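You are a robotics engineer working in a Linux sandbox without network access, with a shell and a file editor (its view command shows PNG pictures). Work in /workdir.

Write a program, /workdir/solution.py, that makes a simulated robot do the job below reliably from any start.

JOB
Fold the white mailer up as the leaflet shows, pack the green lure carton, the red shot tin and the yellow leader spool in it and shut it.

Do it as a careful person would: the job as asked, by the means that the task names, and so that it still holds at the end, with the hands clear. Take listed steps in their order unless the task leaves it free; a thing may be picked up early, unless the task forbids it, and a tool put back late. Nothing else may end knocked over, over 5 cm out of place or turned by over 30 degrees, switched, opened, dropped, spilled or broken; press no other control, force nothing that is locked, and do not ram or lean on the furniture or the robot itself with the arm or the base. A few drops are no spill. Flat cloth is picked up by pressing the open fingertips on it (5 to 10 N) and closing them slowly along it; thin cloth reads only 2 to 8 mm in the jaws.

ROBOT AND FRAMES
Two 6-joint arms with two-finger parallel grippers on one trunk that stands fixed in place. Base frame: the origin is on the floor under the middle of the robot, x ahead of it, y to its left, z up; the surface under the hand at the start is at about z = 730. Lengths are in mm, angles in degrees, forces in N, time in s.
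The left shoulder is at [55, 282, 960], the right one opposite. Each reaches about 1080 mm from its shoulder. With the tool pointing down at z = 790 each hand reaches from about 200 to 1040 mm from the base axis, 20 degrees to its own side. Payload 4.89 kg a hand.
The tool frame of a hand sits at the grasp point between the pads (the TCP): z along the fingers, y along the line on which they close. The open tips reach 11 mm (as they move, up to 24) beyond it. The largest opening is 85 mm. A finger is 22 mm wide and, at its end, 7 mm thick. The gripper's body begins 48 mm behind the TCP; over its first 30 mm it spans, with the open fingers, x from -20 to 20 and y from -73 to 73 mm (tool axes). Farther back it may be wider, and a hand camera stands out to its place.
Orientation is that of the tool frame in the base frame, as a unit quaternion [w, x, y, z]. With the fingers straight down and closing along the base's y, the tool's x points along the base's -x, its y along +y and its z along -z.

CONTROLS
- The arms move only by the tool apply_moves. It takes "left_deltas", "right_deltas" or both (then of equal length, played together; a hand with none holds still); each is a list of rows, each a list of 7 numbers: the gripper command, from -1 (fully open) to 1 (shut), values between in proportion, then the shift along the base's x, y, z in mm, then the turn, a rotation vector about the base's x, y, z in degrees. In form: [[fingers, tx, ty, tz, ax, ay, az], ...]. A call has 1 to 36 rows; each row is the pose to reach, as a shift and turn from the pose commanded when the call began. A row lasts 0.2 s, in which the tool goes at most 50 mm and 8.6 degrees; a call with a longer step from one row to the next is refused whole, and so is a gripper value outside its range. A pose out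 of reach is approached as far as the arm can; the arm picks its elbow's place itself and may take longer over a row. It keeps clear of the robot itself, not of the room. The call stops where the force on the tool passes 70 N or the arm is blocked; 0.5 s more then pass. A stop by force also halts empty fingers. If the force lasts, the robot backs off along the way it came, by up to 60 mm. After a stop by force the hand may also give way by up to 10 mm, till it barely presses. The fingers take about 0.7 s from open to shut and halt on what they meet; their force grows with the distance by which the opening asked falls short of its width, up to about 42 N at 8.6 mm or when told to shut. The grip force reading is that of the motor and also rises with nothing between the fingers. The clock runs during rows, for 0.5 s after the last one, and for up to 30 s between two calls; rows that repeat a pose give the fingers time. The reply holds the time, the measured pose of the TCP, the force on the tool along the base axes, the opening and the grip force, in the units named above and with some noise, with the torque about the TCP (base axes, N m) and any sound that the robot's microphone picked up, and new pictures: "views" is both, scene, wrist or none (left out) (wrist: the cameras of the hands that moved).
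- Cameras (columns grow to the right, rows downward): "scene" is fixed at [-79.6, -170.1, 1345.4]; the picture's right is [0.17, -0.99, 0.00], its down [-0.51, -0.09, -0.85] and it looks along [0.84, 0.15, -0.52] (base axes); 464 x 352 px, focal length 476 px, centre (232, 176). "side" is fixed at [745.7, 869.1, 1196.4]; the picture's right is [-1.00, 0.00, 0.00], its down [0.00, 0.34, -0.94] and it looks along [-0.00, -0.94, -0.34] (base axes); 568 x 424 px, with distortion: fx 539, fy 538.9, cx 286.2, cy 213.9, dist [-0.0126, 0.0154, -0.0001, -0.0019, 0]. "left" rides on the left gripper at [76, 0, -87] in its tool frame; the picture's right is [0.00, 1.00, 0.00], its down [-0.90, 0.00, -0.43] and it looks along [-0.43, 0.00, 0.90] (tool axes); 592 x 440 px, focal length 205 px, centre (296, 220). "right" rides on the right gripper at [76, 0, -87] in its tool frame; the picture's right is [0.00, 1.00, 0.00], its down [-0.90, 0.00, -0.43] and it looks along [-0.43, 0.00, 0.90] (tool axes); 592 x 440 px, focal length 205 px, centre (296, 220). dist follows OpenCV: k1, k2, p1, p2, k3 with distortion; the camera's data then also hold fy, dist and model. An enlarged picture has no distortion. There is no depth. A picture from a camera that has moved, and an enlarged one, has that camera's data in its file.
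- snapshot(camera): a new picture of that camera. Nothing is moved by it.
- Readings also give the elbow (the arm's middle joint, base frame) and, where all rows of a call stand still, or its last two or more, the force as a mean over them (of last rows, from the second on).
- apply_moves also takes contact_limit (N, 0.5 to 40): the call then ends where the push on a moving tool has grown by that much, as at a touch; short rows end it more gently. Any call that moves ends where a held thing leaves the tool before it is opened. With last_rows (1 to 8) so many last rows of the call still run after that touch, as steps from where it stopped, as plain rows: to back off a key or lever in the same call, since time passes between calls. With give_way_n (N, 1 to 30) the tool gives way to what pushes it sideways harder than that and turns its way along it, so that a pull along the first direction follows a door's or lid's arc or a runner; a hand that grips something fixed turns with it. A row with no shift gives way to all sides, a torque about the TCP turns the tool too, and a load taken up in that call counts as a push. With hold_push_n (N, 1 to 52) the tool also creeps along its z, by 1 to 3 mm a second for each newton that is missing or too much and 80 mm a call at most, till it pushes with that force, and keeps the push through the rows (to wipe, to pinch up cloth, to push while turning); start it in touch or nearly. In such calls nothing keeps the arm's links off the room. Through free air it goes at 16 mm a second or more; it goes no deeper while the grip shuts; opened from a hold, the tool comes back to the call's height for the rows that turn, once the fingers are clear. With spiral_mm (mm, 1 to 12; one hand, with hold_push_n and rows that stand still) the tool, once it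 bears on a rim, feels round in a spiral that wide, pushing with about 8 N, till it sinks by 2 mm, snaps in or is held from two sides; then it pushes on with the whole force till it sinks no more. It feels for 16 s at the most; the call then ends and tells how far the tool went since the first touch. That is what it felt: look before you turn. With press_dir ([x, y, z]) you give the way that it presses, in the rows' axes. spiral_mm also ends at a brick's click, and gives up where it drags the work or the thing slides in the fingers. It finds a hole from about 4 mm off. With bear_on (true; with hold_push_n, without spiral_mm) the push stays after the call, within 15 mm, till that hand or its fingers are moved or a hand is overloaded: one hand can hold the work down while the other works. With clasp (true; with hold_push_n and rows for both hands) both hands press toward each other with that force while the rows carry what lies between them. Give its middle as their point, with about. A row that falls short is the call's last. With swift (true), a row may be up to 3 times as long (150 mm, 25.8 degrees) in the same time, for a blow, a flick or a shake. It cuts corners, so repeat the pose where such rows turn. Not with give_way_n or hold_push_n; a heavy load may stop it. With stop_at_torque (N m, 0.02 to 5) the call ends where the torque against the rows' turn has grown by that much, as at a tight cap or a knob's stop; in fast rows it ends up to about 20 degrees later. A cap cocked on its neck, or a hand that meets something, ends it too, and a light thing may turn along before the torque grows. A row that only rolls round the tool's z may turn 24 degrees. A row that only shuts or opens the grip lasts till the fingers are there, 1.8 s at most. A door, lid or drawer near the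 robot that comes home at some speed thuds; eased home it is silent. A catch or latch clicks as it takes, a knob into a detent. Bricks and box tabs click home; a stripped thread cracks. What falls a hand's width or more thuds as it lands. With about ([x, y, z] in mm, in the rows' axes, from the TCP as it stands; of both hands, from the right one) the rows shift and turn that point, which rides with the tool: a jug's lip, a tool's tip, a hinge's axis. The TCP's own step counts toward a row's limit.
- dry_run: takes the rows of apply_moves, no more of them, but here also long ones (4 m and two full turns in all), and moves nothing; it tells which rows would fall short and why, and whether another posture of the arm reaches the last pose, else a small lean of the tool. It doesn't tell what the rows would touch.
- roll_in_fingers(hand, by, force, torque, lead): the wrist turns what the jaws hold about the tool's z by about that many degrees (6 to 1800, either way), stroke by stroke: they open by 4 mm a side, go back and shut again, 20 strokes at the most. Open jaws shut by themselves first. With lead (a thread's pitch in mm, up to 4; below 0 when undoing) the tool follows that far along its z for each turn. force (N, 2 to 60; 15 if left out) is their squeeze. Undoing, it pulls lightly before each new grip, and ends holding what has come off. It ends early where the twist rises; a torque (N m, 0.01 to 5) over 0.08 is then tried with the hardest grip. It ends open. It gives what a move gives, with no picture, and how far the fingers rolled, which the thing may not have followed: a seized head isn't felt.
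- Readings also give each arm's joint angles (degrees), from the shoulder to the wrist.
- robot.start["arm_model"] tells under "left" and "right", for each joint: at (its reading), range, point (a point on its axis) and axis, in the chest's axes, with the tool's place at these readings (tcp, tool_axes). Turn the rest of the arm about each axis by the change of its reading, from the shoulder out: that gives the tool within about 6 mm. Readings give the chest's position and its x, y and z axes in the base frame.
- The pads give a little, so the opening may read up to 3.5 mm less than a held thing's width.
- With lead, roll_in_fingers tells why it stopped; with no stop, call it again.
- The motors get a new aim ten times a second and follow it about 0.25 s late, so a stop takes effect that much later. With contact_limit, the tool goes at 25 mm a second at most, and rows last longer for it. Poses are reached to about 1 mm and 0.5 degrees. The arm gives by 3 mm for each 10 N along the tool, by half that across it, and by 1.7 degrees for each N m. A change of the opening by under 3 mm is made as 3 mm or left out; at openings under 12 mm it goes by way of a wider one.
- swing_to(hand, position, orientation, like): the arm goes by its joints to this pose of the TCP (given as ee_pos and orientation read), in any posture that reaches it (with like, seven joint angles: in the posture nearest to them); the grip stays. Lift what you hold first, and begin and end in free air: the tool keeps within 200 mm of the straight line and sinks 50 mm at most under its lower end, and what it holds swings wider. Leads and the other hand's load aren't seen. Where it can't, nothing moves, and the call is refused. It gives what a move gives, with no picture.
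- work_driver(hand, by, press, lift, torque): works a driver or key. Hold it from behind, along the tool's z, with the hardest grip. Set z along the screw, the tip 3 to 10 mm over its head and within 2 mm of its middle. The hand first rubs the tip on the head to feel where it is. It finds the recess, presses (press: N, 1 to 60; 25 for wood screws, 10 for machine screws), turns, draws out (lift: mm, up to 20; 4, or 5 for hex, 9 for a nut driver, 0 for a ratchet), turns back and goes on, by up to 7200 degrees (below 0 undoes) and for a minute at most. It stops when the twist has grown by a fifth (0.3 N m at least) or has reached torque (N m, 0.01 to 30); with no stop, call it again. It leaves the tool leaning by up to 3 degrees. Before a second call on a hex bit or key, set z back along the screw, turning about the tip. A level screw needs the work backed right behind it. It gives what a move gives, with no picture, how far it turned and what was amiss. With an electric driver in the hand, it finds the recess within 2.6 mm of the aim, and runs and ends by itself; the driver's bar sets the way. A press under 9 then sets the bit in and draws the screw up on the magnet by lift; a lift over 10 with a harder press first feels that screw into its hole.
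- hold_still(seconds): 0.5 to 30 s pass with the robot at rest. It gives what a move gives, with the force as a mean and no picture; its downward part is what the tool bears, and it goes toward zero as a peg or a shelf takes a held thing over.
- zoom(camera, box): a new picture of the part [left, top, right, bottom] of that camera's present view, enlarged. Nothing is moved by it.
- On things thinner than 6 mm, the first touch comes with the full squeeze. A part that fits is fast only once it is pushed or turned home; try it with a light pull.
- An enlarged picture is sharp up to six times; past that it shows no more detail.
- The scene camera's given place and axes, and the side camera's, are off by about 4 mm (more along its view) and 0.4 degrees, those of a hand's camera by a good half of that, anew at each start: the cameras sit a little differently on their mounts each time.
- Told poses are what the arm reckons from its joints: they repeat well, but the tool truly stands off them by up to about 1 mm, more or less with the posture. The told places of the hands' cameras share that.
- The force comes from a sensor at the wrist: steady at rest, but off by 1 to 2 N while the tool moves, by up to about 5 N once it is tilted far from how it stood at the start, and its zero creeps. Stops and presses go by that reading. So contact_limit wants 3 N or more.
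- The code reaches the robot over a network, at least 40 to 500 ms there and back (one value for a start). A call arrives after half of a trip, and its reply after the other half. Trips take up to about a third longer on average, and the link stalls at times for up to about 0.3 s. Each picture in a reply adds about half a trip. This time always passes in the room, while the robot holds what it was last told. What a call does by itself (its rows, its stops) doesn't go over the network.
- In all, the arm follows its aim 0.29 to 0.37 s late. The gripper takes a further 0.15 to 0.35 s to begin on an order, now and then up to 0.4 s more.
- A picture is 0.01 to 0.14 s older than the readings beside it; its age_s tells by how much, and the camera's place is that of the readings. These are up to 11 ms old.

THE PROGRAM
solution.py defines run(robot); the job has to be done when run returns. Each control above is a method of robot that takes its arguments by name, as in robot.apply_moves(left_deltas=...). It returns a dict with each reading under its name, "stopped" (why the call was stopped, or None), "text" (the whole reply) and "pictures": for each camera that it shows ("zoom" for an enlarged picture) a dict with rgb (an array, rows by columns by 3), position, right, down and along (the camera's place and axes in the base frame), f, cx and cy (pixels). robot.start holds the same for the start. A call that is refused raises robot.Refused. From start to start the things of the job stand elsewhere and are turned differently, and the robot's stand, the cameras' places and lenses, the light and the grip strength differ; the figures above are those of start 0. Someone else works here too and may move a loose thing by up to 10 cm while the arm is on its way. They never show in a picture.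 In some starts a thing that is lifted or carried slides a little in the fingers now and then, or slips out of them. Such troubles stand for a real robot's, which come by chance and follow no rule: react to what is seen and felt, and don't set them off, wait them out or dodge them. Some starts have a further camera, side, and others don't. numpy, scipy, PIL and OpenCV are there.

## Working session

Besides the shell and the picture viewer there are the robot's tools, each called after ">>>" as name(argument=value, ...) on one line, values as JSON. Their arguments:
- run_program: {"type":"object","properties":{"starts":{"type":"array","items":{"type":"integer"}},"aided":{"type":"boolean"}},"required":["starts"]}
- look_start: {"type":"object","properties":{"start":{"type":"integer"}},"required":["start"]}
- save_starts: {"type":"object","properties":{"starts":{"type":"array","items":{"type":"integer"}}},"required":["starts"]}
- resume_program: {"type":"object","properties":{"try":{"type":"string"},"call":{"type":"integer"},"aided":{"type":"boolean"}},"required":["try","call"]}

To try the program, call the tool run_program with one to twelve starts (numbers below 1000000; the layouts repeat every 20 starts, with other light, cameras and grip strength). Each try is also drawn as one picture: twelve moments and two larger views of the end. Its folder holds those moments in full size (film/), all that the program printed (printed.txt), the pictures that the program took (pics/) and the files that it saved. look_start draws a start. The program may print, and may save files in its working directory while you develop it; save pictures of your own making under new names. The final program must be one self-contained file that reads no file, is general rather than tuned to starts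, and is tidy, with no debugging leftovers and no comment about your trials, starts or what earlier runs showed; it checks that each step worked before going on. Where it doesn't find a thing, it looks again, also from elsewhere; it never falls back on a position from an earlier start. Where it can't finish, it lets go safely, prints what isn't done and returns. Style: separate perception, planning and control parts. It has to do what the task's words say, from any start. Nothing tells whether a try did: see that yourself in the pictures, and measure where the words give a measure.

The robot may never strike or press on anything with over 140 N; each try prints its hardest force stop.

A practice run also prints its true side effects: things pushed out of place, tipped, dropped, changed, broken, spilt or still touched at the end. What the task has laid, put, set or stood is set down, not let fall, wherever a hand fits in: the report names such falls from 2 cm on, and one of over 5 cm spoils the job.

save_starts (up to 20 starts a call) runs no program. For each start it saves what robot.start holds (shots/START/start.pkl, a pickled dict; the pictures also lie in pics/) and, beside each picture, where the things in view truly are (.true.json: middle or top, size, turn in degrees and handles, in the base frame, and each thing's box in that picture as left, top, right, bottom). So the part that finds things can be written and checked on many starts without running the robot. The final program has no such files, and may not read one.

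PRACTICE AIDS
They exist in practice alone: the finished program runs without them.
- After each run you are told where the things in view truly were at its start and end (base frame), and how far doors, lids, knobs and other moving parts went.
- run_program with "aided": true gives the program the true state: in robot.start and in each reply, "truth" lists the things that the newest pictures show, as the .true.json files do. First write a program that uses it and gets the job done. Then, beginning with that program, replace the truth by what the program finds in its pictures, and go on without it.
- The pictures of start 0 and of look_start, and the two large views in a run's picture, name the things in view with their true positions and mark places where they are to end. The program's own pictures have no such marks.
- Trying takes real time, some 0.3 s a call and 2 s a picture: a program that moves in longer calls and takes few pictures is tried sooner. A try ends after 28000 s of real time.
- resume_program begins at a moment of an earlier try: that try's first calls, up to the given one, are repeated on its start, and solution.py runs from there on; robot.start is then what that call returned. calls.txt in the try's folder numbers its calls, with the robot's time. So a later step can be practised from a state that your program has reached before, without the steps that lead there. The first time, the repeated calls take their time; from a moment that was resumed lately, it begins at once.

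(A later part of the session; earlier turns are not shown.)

```bash
cd /workdir; cat src/a_base.py src/e_arms.py
```

```text
"""Fold the white mailer, pack the carton, the tin and the spool in it, and shut it.

Parts: geometry and the model of the mailer, perception, planning, control.

Lengths are in mm and angles in degrees. The mailer's own frame has its origin on the table under the middle of the
mailer's floor, x toward its right wall, y toward its lid and z up. A hand's pose is the place of its shut fingertips
and the matrix of its tool axes.
"""
import re
from collections import namedtuple
from contextlib import suppress
from itertools import product

import cv2
import numpy as np
from scipy.spatial.transform import Rotation

# ======================================================================================================================
# Geometry and the model of the mailer
# ======================================================================================================================

X, Y, Z = np.eye(3)
TABLE = 730.0
LEFT, RIGHT = -1, 1
NAME = {LEFT: 'left', RIGHT: 'right'}


def vec(*values):
    return np.array(values, float)


def unit(v):
    return v / np.linalg.norm(v, axis=-1, keepdims=True)


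def cos_sin(angle):
    return np.cos(np.radians(angle)), np.sin(np.radians(angle))


def heading(angle):
    return vec(*cos_sin(angle), 0)


def bearing(v):
    return np.degrees(np.arctan2(v[..., 1], v[..., 0]))


def wrap(angle, period=360):
    return (angle + period / 2) % period - period / 2


def rot(axis, angle):
    x, y, z = unit(np.asarray(axis, float))
    cross = np.array([[0, -z, y], [z, 0, -x], [-y, x, 0]])
    c, s = cos_sin(angle)
    return np.eye(3) + s * cross + (1 - c) * cross @ cross


def box_distance(*gaps):
    """Distance from a box, negative inside it, from the gaps to its faces along each axis."""
    gaps = np.array(np.broadcast_arrays(*gaps))
    return np.linalg.norm(np.maximum(gaps, 0), axis=0) + np.minimum(gaps.max(0), 0)


class Frame:
    """A place on the table and a turn about the vertical, in the base frame."""

    def __init__(self, x, y, yaw):
        self.x, self.y, self.yaw = x, y, yaw
        self.origin, self.axes = vec(x, y, TABLE), rot(Z, yaw)

    def to_base(self, points):
        return points @ self.axes.T + self.origin

    def from_base(self, points):
        return (points - self.origin) @ self.axes

    def moved(self, dx, dy, turn=0.0):
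        return Frame(*self.to_base(vec(dx, dy, 0))[:2], self.yaw + turn)

    def offset(self, other):
        """Shift and turn that lead from this frame to the other."""
        return vec(*self.from_base(other.origin)[:2], wrap(other.yaw - self.yaw))

    def distance(self, other):
        """How far apart two frames of the mailer are, counting a turn by the way its edges go."""
        return np.linalg.norm(self.offset(other) * (1, 1, 2.5))


MID = 1.5                       # half the card's thickness: the creases turn about its middle
HX, HY = 93.2, 56.4             # the creases round the floor
WALL, STRIP = 63.0, 6.7         # height of the walls, width of a side wall's top
LID, TUCK = 109.6, 56.5         # lengths of the lid and of its tuck flap
LID_X, EAR_X = 82.0, 90.0       # the creases of the lid's wings and of the ears
RIM = MID + WALL

Panel = namedtuple('Panel', 'parent hinge outward outline')


def part(kind, side):
    return f'{NAME[side]} {kind}'


def make_panels():
    """The panels of the flat blank: what each hangs on, a point on its crease, its way out, its outline."""
    def arc(x, y, radius, start, end):
        return [(x + radius * c, y + radius * s) for c, s in zip(*cos_sin(np.linspace(start, end, 6)))]

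    def both(half):
        return half + [(-x, y) for x, y in half[::-1]]

    wall, lid = HY + WALL, HY + WALL + LID
    top, inner = HX + WALL, HX + WALL + STRIP
    ear = [(EAR_X, 58.9), (141, 58.9), (141, 102.4), (117, 115.4), (EAR_X, 116.9)]
    wing = [(LID_X, 122), (103, 128.3), (121, 144), (135, 168), (135, 204), (LID_X, 221.6)]
    tab = [(inner, 53.5), (223.5, 50.5), (223.5, 40), (226.5, 39), (226.5, 20), (223.5, 19)]
    panels = {
        'floor': Panel(None, None, None, both([(HX, -HY), (HX, HY)])),
        'front': Panel('floor', -HY * Y, -Y, both([(EAR_X, -HY), (EAR_X, -wall)] + arc(0, -wall, 10.5, 0, 80))),
        'back': Panel('floor', HY * Y, Y, both([(EAR_X, HY), (EAR_X, wall)])),
        'lid': Panel('back', wall * Y, Y, both([(LID_X, wall), (LID_X, lid)])),
        'tuck': Panel('lid', lid * Y, Y, both([(77, lid)] + arc(55, lid + TUCK - 22, 22, 0, 90)))}
    for side in (LEFT, RIGHT):
        for kind, parent, crease, outline in (
                ('front ear', 'front', EAR_X, [(x, -y) for x, y in ear]),
                ('back ear', 'back', EAR_X, ear),
                ('wing', 'lid', LID_X, wing),
                ('outer', 'floor', HX, [(HX, -57.5), (top, -57.5), (top, 57.5), (HX, 57.5)]),
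                ('top', part('outer', side), top, [(top, -55), (inner, -55), (inner, 55), (top, 55)]),
                ('inner', part('top', side), inner, tab + [(x, -y) for x, y in tab[::-1]])):
            panels[part(kind, side)] = Panel(parent, side * crease * X, side * X, [(side * x, y) for x, y in outline])
    return panels


PANELS = make_panels()


def carried_by(name):
    """A panel and all that hang on it."""
    return [name] + [n for child, panel in PANELS.items() if panel.parent == name for n in carried_by(child)]


def fold_panels(angles):
    """Rotations and shifts that take each panel from the flat blank to its place at these crease angles."""
    placed = {}
    for name, panel in PANELS.items():
        if panel.parent is None:
            placed[name] = np.eye(3), np.zeros(3)
            continue
        turn, hinge = rot(np.cross(panel.outward, Z), angles.get(name, 0)), panel.hinge + MID * Z
        base_turn, base_shift = placed[panel.parent]
        placed[name] = base_turn @ turn, base_turn @ (hinge - turn @ hinge) + base_shift
    return np.array([p[0] for p in placed.values()]), np.array([p[1] for p in placed.values()])


class Mailer:
    """What is believed of the mailer: its frame and the angles of its creases (0 is flat)."""

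    def __init__(self, frame, angles=()):
        self.frame, self.angles = frame, dict(angles)

    def loose(self):
        """The creases that have been bent and are free to spring."""
        locked = part('outer', RIGHT) in self.angles
        return [name for name in ('back', 'lid', 'tuck') if name in self.angles and not (locked and name == 'back')]


def card_points(angles):
    """Points round all panels at these crease angles, in the mailer's frame."""
    points = []
    for panel, turn, shift in zip(PANELS.values(), *fold_panels(angles)):
        corners = np.insert(panel.outline, 2, MID, 1)
        for a, b in zip(corners, np.roll(corners, -1, 0)):
            points += list(np.linspace(a, b, int(np.linalg.norm(b - a) / 35) + 1, endpoint=False) @ turn.T + shift)
    return np.array(points)


Item = namedtuple('Item', 'name colour patch length width height is_round')     # patch: least area of its colour
ITEMS = (Item('green lure carton', 'green', 250, 105, 36, 17, False),
         Item('red shot tin', 'red', 700, 64, 44, 16, False),
         Item('yellow leader spool', 'yellow', 1000, 52, 52, 16, True))


def item_outline(item):
    """Points round an item's foot, in its own frame."""
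    if item.is_round:
        return np.array([heading(a) * item.width / 2 for a in range(0, 360, 15)])
    return np.array([(x * item.length / 2, y * item.width / 2, 0) for x, y in ((1, 1), (-1, 1), (-1, -1), (1, -1))])


# ======================================================================================================================
# Control: the arms
# ======================================================================================================================

class Failure(Exception):
    """A step that could not be done."""


class Arms:
    """Plays paths on the robot and reads its senses. `aims` holds the commanded poses, in the base frame."""

    def __init__(self, robot):
        self.robot, self.reply, self.heard = robot, robot.start, ''
        self.aims = {side: self.measured(side) for side in NAME}

    def width(self, side):
        return self.reply[f'{NAME[side]}_grip_width']

    def pinching(self, side):
        """Whether the jaws are shut on one to three layers of card."""
        return 1.2 < self.width(side) < 13.5

    def force(self, side):
        return np.array(self.reply[f'{NAME[side]}_wrist_force'])

    def measured(self, side):
        axes = Rotation.from_quat(np.roll(self.reply[f'{NAME[side]}_orientation'], -1)).as_matrix()
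        return Way(self.reply[f'{NAME[side]}_ee_pos'] + TIP * axes[:, 2], axes, min(self.width(side), 85))

    def aim(self, side, frame):
        return self.aims[side].out_of_base(frame)

    def take_stock(self, side):
        """Takes the measured pose as the commanded one, as the robot does after a stop."""
        self.aims[side] = self.measured(side).opened(self.aims[side].width)

    def rows(self, paths, step, turn):
        """Splits paths of the base frame into rows that the hands play together."""
        rows, last = {side: [] for side in paths}, dict(self.aims)
        for index in range(max(map(len, paths.values()), default=0)):
            goals = {side: path[min(index, len(path) - 1)] for side, path in paths.items()}
            turns = {side: Rotation.from_matrix(goals[side].axes @ last[side].axes.T) for side in paths}
            count = int(np.ceil(max(max(np.linalg.norm(goals[side].tip - last[side].tip) / step,
                                        np.degrees(turns[side].magnitude()) / turn, 0.5) for side in paths) - 1e-6))
            for side, goal in goals.items():
                rows[side] += [Way(last[side].tip + (goal.tip - last[side].tip) * share,
                                   Rotation.from_rotvec(turns[side].as_rotvec() * share).as_matrix() @ last[side].axes,
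                                   goal.width) for share in np.arange(1, count + 1) / count]
            last |= goals
        return rows

    def send(self, rows, **options):
        for side, ways in rows.items():
            aim = self.aims[side]
            options[f'{NAME[side]}_deltas'] = [
                [float(np.clip(1 - 2 * way.width / 85, -1, 1)), *(way.tcp() - aim.tcp()).tolist(),
                 *Rotation.from_matrix(way.axes @ aim.axes.T).as_rotvec(degrees=True).tolist()] for way in ways]
        self.reply = self.robot.apply_moves(**options)
        self.heard += self.reply.get('heard') or ''
        self.aims |= {side: ways[-1] for side, ways in rows.items()}

    def move(self, frame, paths, step=40, turn=8, carrying=False, **options):
        """Plays paths given in a frame, `step` mm a row at most. Tells whether a touch or a lost load ended them."""
        rows = self.rows({side: [way.in_base(frame) for way in path] for side, path in paths.items()}, step, turn)
        while rows and all(rows.values()):
            self.send({side: ways[:36] for side, ways in rows.items()}, **options)
            text = self.reply['text']
            if not self.reply['stopped'] and 'out of reach' not in text:
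                rows = {side: ways[36:] for side, ways in rows.items()}
                continue
            row = re.search(r'(?:stopped in|arm can:) row (\d+)', text)
            played = int(row.group(1)) if row else 1
            for side, ways in rows.items():
                self.aims[side] = self.measured(side).opened(ways[played - 1].width)
            if 'as much as was asked' in text or (carrying and 'left the tool' in text):
                return True
            if 'left the tool' not in text:
                raise Failure('an arm could not follow its path')
            rows = self.rows({side: ways[played - 1:] for side, ways in rows.items()}, 45, 8.5)
        return False

    def press(self, side, force):
        """Presses straight down and keeps pressing while the other hand works."""
        self.send({side: [self.aims[side]] * 5}, hold_push_n=force, bear_on=True, press_dir=[0, 0, -1])
        self.take_stock(side)

    def lift_off(self, side, frame):
        """Ends a press."""
        self.move(frame, {side: [self.aim(side, frame).moved(0, 0, rise) for rise in (25, 30, 30)]}, 45)
        self.take_stock(side)

    def look(self, *cameras):
        return [View(camera, self.robot.snapshot(camera=camera)['pictures'][camera]) for camera in cameras]
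```

```bash
cd /workdir; cat src/b_see.py
```

```text
# ======================================================================================================================
# Perception
# ======================================================================================================================

class View:
    """A picture with its camera. `mount` is a shift (mm) and a turn (degrees) of the camera in its own axes."""

    def __init__(self, camera, picture):
        self.camera, self.data = camera, picture
        self.rgb = np.asarray(picture['rgb'], np.float32)
        self.position = np.asarray(picture['position'], float)
        self.axes = np.array([picture['right'], picture['down'], picture['along']], float)
        self.blue = cv2.GaussianBlur(self.rgb[..., 2], (0, 0), 0.5)

    def eye(self, mount):
        return self.position + mount[:3] @ self.axes

    def project(self, points, mount):
        """Pixels of points in the base frame; those behind the camera land far outside the picture."""
        local = (points - self.eye(mount)) @ self.axes.T
        local = local - np.cross(np.radians(mount[3:6]), local)
        depth = np.maximum(local[..., 2], 1e-3)
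        x, y = np.clip(local[..., 0] / depth, -3, 3), np.clip(local[..., 1] / depth, -3, 3)
        data = self.data
        if data.get('dist') is not None:
            k1, k2, p1, p2, k3 = data['dist']
            r2 = np.minimum(x * x + y * y, 1.5)
            gain = 1 + k1 * r2 + k2 * r2 ** 2 + k3 * r2 ** 3
            x, y = x * gain + 2 * p1 * x * y + p2 * (r2 + 2 * x * x), y * gain + 2 * p2 * x * y + p1 * (r2 + 2 * y * y)
        return np.stack([data['cx'] + data['f'] * x, data['cy'] + data.get('fy', data['f']) * y], -1) - 0.5

    def contains(self, pixels, border=3):
        height, width = self.blue.shape
        return np.all((pixels > border) & (pixels < (width - 1 - border, height - 1 - border)), -1)


def sample(image, pixels):
    """The image's values at a two-dimensional array of pixels; 0 outside."""
    return cv2.remap(image, np.ascontiguousarray(pixels, np.float32), None, cv2.INTER_LINEAR)


def colours(rgb):
    """Masks of the colours that matter here."""
    red, green, blue = np.moveaxis(rgb, -1, 0) + 1
    g, b = green / red, blue / red
    return {'wood': (red > 35) & (g > 0.36) & (g < 0.70) & (g - b > 0.19),
            'white': (blue > 85) & (b > 0.74) & (b < 1.25) & (g > 0.85) & (g < 1.15),
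            'red': (red > 60) & (g < 0.62) & (g - b < 0.17),
            'yellow': (red > 85) & (g > 0.76) & (g < 1.2) & (b < 0.45),
            'green': (green > 18) & (g > 1.35) & (green > 0.95 * blue),
            'dark': rgb.max(-1) < 35}


class Grid:
    """A raster over the table, in the base frame."""

    def __init__(self, low, high, step):
        self.low, self.step = np.asarray(low, float), step
        self.xy = np.stack(np.meshgrid(*(np.arange(a, b, step) for a, b in zip(low, high))), -1).astype(float)

    def at(self, height):
        return np.dstack([self.xy, np.full(self.xy.shape[:2], TABLE + height)])

    def cells(self, points):
        return (points[..., :2] - self.low) / self.step

    def filled(self, outlines):
        mask = np.zeros(self.xy.shape[:2], np.uint8)
        for outline in outlines:
            cv2.fillPoly(mask, [np.round(self.cells(outline) * 16).astype(np.int32)], 1, shift=4)
        return mask


def paint(outlines, yaw, step, radius):
    """A square mask, centred on the origin, of outlines turned by yaw."""
    half = int(radius / step) * step
    turn = rot(Z, yaw)[:2, :2]
    return Grid((-half, -half), (half + 1, half + 1), step).filled([np.array(o)[:, :2] @ turn.T for o in outlines])


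def outline_match(evidence, outlines, yaws, step, radius, band):
    """The cell and yaw at which the evidence is highest just inside the outlines and lowest just outside; the score."""
    best = (-np.inf, None, None)
    for yaw in yaws:
        body = paint(outlines, yaw, step, radius)
        inner, outer = body - cv2.erode(body, None, iterations=band), cv2.dilate(body, None, iterations=band) - body
        kernel = (inner / inner.sum() - outer / outer.sum()).astype(np.float32)
        score = cv2.filter2D(evidence, -1, kernel, borderType=cv2.BORDER_CONSTANT) / 2
        if score.max() > best[0]:
            best = float(score.max()), np.unravel_index(score.argmax(), score.shape), yaw
    return best


class Outline:
    """Points along the edges of all panels, and which of them a camera can make out."""

    def __init__(self):
        self.labels = np.full((620, 620), -1, np.int16)
        for index, panel in enumerate(PANELS.values()):
            self.labels[paint([panel.outline], 0, 1, 310)[:620, :620] > 0] = index
        names = list(PANELS)
        parents = np.array([names.index(p.parent) if p.parent else -2 for p in PANELS.values()] + [-2])
        points, normals, owners = [], [], []
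        for index, panel in enumerate(PANELS.values()):
            corners = np.array(panel.outline, float)
            sense = np.sign(cv2.contourArea(corners.astype(np.float32), True))
            for a, b in zip(corners, np.roll(corners, -1, 0)):
                count = max(int(np.linalg.norm(b - a) / 5), 1)
                points += [(*(a + (b - a) * (k + 0.5) / count), MID) for k in range(count)]
                normals += [sense * unit(vec(b[1] - a[1], a[0] - b[0], 0))] * count
                owners += [index] * count
        self.points, self.normals, self.owners = np.array(points), np.array(normals), np.array(owners)
        beside = self.label(self.points + 1.2 * self.normals)
        self.crease = (parents[beside] == self.owners) | (parents[self.owners] == beside)

    def label(self, points):
        cells = np.clip(np.round(points[..., :2]).astype(int) + 310, 0, 619)
        return self.labels[cells[..., 1], cells[..., 0]]

    def first_hit(self, eye, points, turns, shifts):
        """How far along the rays from the eye through the points the first panel lies (1 is at the point)."""
        start = np.einsum('pi,pij->pj', eye - shifts, turns)[:, None]
        rays = (points - eye) @ turns
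        reach = (MID - start[..., 2]) / np.where(abs(rays[..., 2]) < 1e-6, 1e-6, rays[..., 2])
        on_panel = self.label(start + np.clip(reach, -9, 9)[..., None] * rays) == np.arange(len(turns))[:, None]
        return np.where(on_panel & (reach > 0), reach, np.inf).min(0)

    def seen(self, mailer, eye, only=None):
        """Edges where white card ends for this eye: (panel, point and direction on the flat blank, a point inside)."""
        keep = slice(None) if only is None else np.isin(self.owners, [list(PANELS).index(n) for n in only])
        owners, points, normals, crease = self.owners[keep], self.points[keep], self.normals[keep], self.crease[keep]
        turns, shifts = fold_panels(mailer.angles)
        eye = mailer.frame.from_base(eye)
        toward = unit(np.einsum('ni,nij->nj', eye - shifts[owners], turns[owners]) - points)
        along = np.cross(Z, normals)
        across = unit(np.cross(along, toward)) * np.sign(toward[:, 2:])
        edge = points + MID * np.where(crease[:, None], across, np.sign(toward[:, 2:]) * Z)

        def hit(flat):
            return self.first_hit(eye, np.einsum('nij,nj->ni', turns[owners], flat) + shifts[owners], turns, shifts)

        open_to_view = (hit(edge - 2.5 * normals) > 0.975) & (hit(edge + 2 * across) > 0.975)
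        silhouette = np.isinf(hit(edge + 3 * across))
        cut_face = ~crease & (np.sum(toward * normals, 1) > 0.35)
        good = open_to_view & (abs(toward[:, 2]) > 0.12) & (silhouette | cut_face)
        return owners[good], edge[good], along[good], (edge - across)[good]


Edges = namedtuple('Edges', 'view owners points pixels normals')


class Eyes:
    """Finds the mailer and the items in pictures, and learns how the hands' cameras sit on their mounts."""

    MOUNT_SPREAD = vec(2, 2, 2, 0.3, 0.3, 0.3)
    BLOOM = 0.4                 # pixels by which white spills over its edge

    def __init__(self):
        self.outline = Outline()
        self.mounts = {camera: np.zeros(6) for camera in ('left', 'right', 'scene', 'side')}

    def from_above(self, view, points):
        """The view's colour masks at a raster of points."""
        pixels = view.project(points, self.mounts[view.camera])
        masks = colours(sample(view.rgb, pixels))
        inside = view.contains(pixels, 1)
        return {name: mask & inside for name, mask in masks.items()} | {'seen': inside & ~masks['dark']}

    def find_blank(self, views):
        """The frame in which the flat blank's outline best parts white from wood."""
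        grid = Grid((0, -800), (1200, 800), 6)
        masks = [self.from_above(view, grid.at(2 * MID)) for view in views]
        wood, white = (sum(m[name].astype(np.float32) for m in masks) for name in ('wood', 'white'))
        evidence = (white - wood) / np.maximum(white + wood, 1)
        _, cell, yaw = outline_match(evidence, [p.outline for p in PANELS.values()], range(0, 360, 4), 6, 330, 2)
        return Frame(*grid.xy[cell], yaw)

    def find_item(self, item, views, table):
        """The frame of an item on the table, or None. Its colour finds it, its outline against the wood places it."""
        best, on_table = (0.45, None), table.inside(table.grid.at(0)) > -20
        for view in views:
            spots = self.from_above(view, table.grid.at(item.height))[item.colour] & on_table
            count, _, stats, middles = cv2.connectedComponentsWithStats(spots.astype(np.uint8))
            for index in sorted(range(1, count), key=lambda i: -stats[i, cv2.CC_STAT_AREA])[:3]:
                if stats[index, cv2.CC_STAT_AREA] * table.grid.step ** 2 > 300:
                    spot = table.grid.low + middles[index] * table.grid.step
                    best = max(best, self.place_item(item, view, spot), key=lambda found: found[0])
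        return best[1]

    def in_tray(self, item, views, frame):
        """Whether the item's colour shows within the walls of the tray that stands in this frame."""
        grid = Grid((-84, -54), (84, 54), 3)
        points = frame.to_base(grid.at(30) - TABLE * Z)
        return any(self.from_above(view, points)[item.colour].sum() * grid.step ** 2 > item.patch for view in views)

    def place_item(self, item, view, spot):
        """How well the item's outline fits near a spot, and where."""
        grid = Grid(spot - item.length - 10, spot + item.length + 10, 2)
        top, waist = (self.from_above(view, grid.at(item.height * share)) for share in (1, 0.4))
        own = top[item.colour] | top['white'] | top['yellow'] if item.colour == 'green' else top[item.colour]
        bare = top['wood'] | waist['wood']
        evidence = (own & ~bare) - 1.0 * bare - 0.5 * (~own & ~bare & top['seen'])
        yaws = [0] if item.is_round else range(0, 180, 3)
        score, cell, yaw = outline_match(evidence.astype(np.float32), [item_outline(item)], yaws, 2, item.length * 0.7 + 10, 4)
        frame = Frame(*grid.xy[cell], yaw)
        share = top[item.colour][grid.filled([frame.to_base(item_outline(item))]) > 0].mean()
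        return score * (share > (0.15 if item.colour == 'green' else 0.55)), frame

    @staticmethod
    def placed(mailer, owners, points):
        turns, shifts = fold_panels(mailer.angles)
        return mailer.frame.to_base(np.einsum('nij,nj->ni', turns[owners], points) + shifts[owners])

    def expected_edges(self, mailer, view, only=None):
        """Where the mailer's edges should be in the view, leaving out those that the black hands hide."""
        mount = self.mounts[view.camera]
        owners, points, along, inside = self.outline.seen(mailer, view.eye(mount), only)
        pixels, ahead, inner = (view.project(self.placed(mailer, owners, p), mount)
                                for p in (points, points + along, inside))
        normals = unit((ahead - pixels)[:, ::-1] * (1, -1) + 1e-9)
        normals *= np.sign(np.sum(normals * (pixels - inner), 1))[:, None]
        keep = view.contains(pixels)
        if keep.any():
            around = sample(view.rgb, pixels[:, None] + normals[:, None] * vec(-5, -2.5)[:, None])
            keep &= around.max((1, 2)) > 32
        return Edges(view, owners[keep], points[keep], pixels[keep], normals[keep])

    @staticmethod
    def contrast(edges, reach):
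        """How sharply white ends (0 to 1) at offsets across the edges; also the offsets and the blue's slope there."""
        offsets = np.arange(-reach - 1.5, reach + 1.6, 0.5)
        blue = sample(edges.view.blue, edges.pixels[:, None] + edges.normals[:, None] * offsets[:, None])
        inside, outside = blue[:, :-6], np.minimum(blue[:, 5:-1], blue[:, 6:])
        strength = np.clip(np.log((inside + 12) / (outside + 12)) / 0.6, 0, 1) * (inside > 45)
        return strength, offsets[3:-3], blue[:, 2:-4] - blue[:, 4:-2]

    def found_edges(self, edges, reach):
        """The edges moved to where the picture has them; those without a clear step there are left out."""
        if not len(edges.pixels):
            return edges
        strength, offsets, slope = self.contrast(edges, reach)
        peaks = (slope[:, 1:-1] >= slope[:, :-2]) & (slope[:, 1:-1] > slope[:, 2:]) & (slope[:, 1:-1] > 6)
        merit = peaks * strength[:, 1:-1] * (1 - 0.3 * abs(offsets[1:-1]) / reach)
        rows, best = np.arange(len(merit)), merit.argmax(1) + 1
        before, peak, after = (slope[rows, best + k] for k in (-1, 0, 1))
        offset = offsets[best] + 0.25 * (after - before) / np.maximum(2 * peak - before - after, 1e-3)
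        keep = merit.max(1) > 0.35
        pixels = edges.pixels + edges.normals * (offset[:, None] - self.BLOOM)
        return Edges(edges.view, edges.owners[keep], edges.points[keep], pixels[keep], edges.normals[keep])

    def fit(self, mailer, views, creases=(), reaches=(8, 4, 2.5), calibrate=False):
        """Fits the mailer's frame and the named creases to the views' edges, with `calibrate` the mounts too."""
        cameras = sorted({view.camera for view in views}) if calibrate else []
        spread = np.concatenate([(30, 30, 10), [8] * len(creases)] + [self.MOUNT_SPREAD] * len(cameras))
        prior = np.concatenate([(0, 0, 0), [mailer.angles.get(c, 0) for c in creases], np.zeros(6 * len(cameras))])
        values = np.concatenate([prior[:3 + len(creases)]] + [self.mounts[c] for c in cameras])

        def unpack(v):
            mounts = dict(zip(cameras, v[3 + len(creases):].reshape(-1, 6)))
            return Mailer(mailer.frame.moved(*v[:3]), mailer.angles | dict(zip(creases, v[3:]))), self.mounts | mounts

        def errors(v, found):
            guess, mounts = unpack(v)
            return np.concatenate([
                np.sum((e.view.project(self.placed(guess, e.owners, e.points), mounts[e.view.camera]) - e.pixels)
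                       * e.normals, 1) for e in found])

        for reach in reaches:
            guess, self.mounts = unpack(values)
            found = [self.found_edges(self.expected_edges(guess, view), reach) for view in views]
            error = errors(values, found)
            slopes = np.array([errors(values + step, found) - error for step in 0.01 * np.eye(len(values))]).T / 0.01
            change = np.zeros(len(values))
            for scale in np.geomspace(reach / 2, 0.6, 8):
                weights = 1 / (1 + ((error + slopes @ change) / scale) ** 2) / 4
                change = -np.linalg.solve((slopes.T * weights) @ slopes + np.diag(spread ** -2.0),
                                          (slopes.T * weights) @ error + (values - prior) / spread ** 2)
            values = values + change
        guess, self.mounts = unpack(values)
        return guess

    def support(self, mailer, views, only=None, reach=1.5):
        """For each expected edge point, how clearly the views show it (0 to 1)."""
        expected = [self.expected_edges(mailer, view, only) for view in views]
        return np.concatenate([self.contrast(e, reach)[0].max(1) for e in expected if len(e.pixels)] + [np.zeros(0)])

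    def agreement(self, mailer, views, only=None):
        """The share of the expected edges that the views show."""
        support = self.support(mailer, views, only)
        return support.sum() / (len(support) + 3)

    def merit(self, mailer, views, only=None, reach=1.5):
        """Expected edges that are there, weighed against those that are not."""
        return np.sum(self.support(mailer, views, only, reach) - 0.45)

    def search(self, mailer, views):
        """The mailer shifted and turned to the places where its outline best parts white from wood."""
        moves = np.array(list(product(range(-132, 133, 12), range(-132, 133, 12), range(-40, 41, 8))))
        frames, scores = [mailer.frame.moved(*move) for move in moves], 0
        axes, origins = np.array([f.axes.T for f in frames]), np.array([f.origin for f in frames])[:, None]
        for view in views:
            mount, masks = self.mounts[view.camera], colours(view.rgb)
            evidence = cv2.GaussianBlur(np.float32(masks['white']) - masks['wood'], (0, 0), 2)
            owners, edge, _, inside = (a[::4] for a in self.outline.seen(mailer, view.eye(mount)))
            for sign in (1, -1):
                points = mailer.frame.from_base(self.placed(mailer, owners, edge + 8 * sign * (inside - edge)))
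                scores = scores + sign * sample(evidence, view.project(points @ axes + origins, mount)).sum(1)
        for _ in range(3):
            best = scores.argmax()
            scores[np.linalg.norm((moves - moves[best]) * (1, 1, 2), axis=1) < 30] = -np.inf
            yield Mailer(frames[best], mailer.angles)

    def scan(self, mailer, views, crease):
        """The mailer with one crease at the angle that the views bear out best."""
        guesses = [Mailer(mailer.frame, mailer.angles | {crease: angle}) for angle in range(-50, 111, 4)]
        return max(guesses, key=lambda guess: self.merit(guess, views, carried_by(crease), 4))

    def track(self, mailer, views, doubtful):
        """The mailer as the views show it, even if it has been moved or doubtful creases are not as believed."""
        def better(old, guesses, only=None, lead=0.1):
            fitted = (self.fit(guess, views, creases, (10, 8, 5, 4, 2.5)) for guess in guesses)
            best = max(fitted, key=lambda m: self.merit(m, views))
            clear = self.agreement(best, views, only) > self.agreement(old, views, only) + lead
            return best if clear and self.merit(best, views) > self.merit(old, views) + 6 else old

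        creases = sorted({*doubtful, *mailer.loose()})
        found = self.fit(mailer, views, creases)
        if self.agreement(found, views) < 0.6:
            found = better(found, [mailer, *self.search(mailer, views)])
        for crease in doubtful:
            if self.agreement(found, views, carried_by(crease)) < 0.55:
                found = better(found, [self.scan(found, views, crease)], carried_by(crease), 0.3)
        return found


class Table:
    """The table's top and the leaflet that stands at its far edge, seen while the blank lies flat in the frame `home`.

    Both are rectangles in `frame`, which is `home` turned to lie along the table.
    """

    LEAFLET_LEAN = 0.45         # how far the leaflet recedes for each mm of height

    def __init__(self, eyes, views, home):
        def opened(mask, radius):
            disc = cv2.getStructuringElement(cv2.MORPH_ELLIPSE, (radius // 2 + 1,) * 2)
            return cv2.morphologyEx(mask.astype(np.uint8), cv2.MORPH_OPEN, disc)

        self.grid = grid = Grid(home.origin[:2] - 700, home.origin[:2] + 700, 4)
        masks = [eyes.from_above(view, grid.at(0)) for view in views]
        wood, seen = (sum(m[name].astype(int) for m in masks) for name in ('wood', 'seen'))
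        blank = grid.filled([home.to_base(np.insert(p.outline, 2, 0, 1)) for p in PANELS.values()])
        blank = cv2.dilate(blank, None, iterations=2) > 0
        bare = (wood >= 2) & (2 * wood > seen)
        labels = cv2.connectedComponents(opened(bare | blank, 16))[1]
        bare &= labels == labels[tuple(np.array(labels.shape) // 2)]
        near = bare & (np.linalg.norm(grid.at(0) - home.origin, axis=-1) < 360)
        turn = cv2.minAreaRect(grid.xy[near].astype(np.float32))[2] - home.yaw
        self.frame = home.moved(0, 0, wrap(turn, 90))
        x, y, _ = np.moveaxis(self.frame.from_base(grid.at(0)), -1, 0)
        self.low, self.high = vec(x[bare].min(), y[near].min()), vec(x[near].max(), y[near].max())
        covered = opened((self.inside(grid.at(0)) > 0) & (wood < 1 + seen // 4) & ~blank, 56) > 0
        self.leaflet = None
        if covered.any():
            self.leaflet = x[covered].min(), x[covered].max(), 2 * np.median(y[covered]) - self.high[1]

    def inside(self, points):
        """How far points of the base frame lie inside the table's edge."""
        local = self.frame.from_base(points)[..., :2]
        return np.minimum(local - self.low, self.high - local).min(-1)

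    def before_far_edge(self, points):
        return self.high[1] - self.frame.from_base(points)[..., 1]

    def from_leaflet(self, points):
        x, y, z = np.moveaxis(self.frame.from_base(points), -1, 0)
        if self.leaflet is None:
            return np.full(x.shape, np.inf)
        left, right, front = self.leaflet
        return box_distance(np.maximum(left - x, x - right), (front + self.LEAFLET_LEAN * z - y) * 0.9)
```

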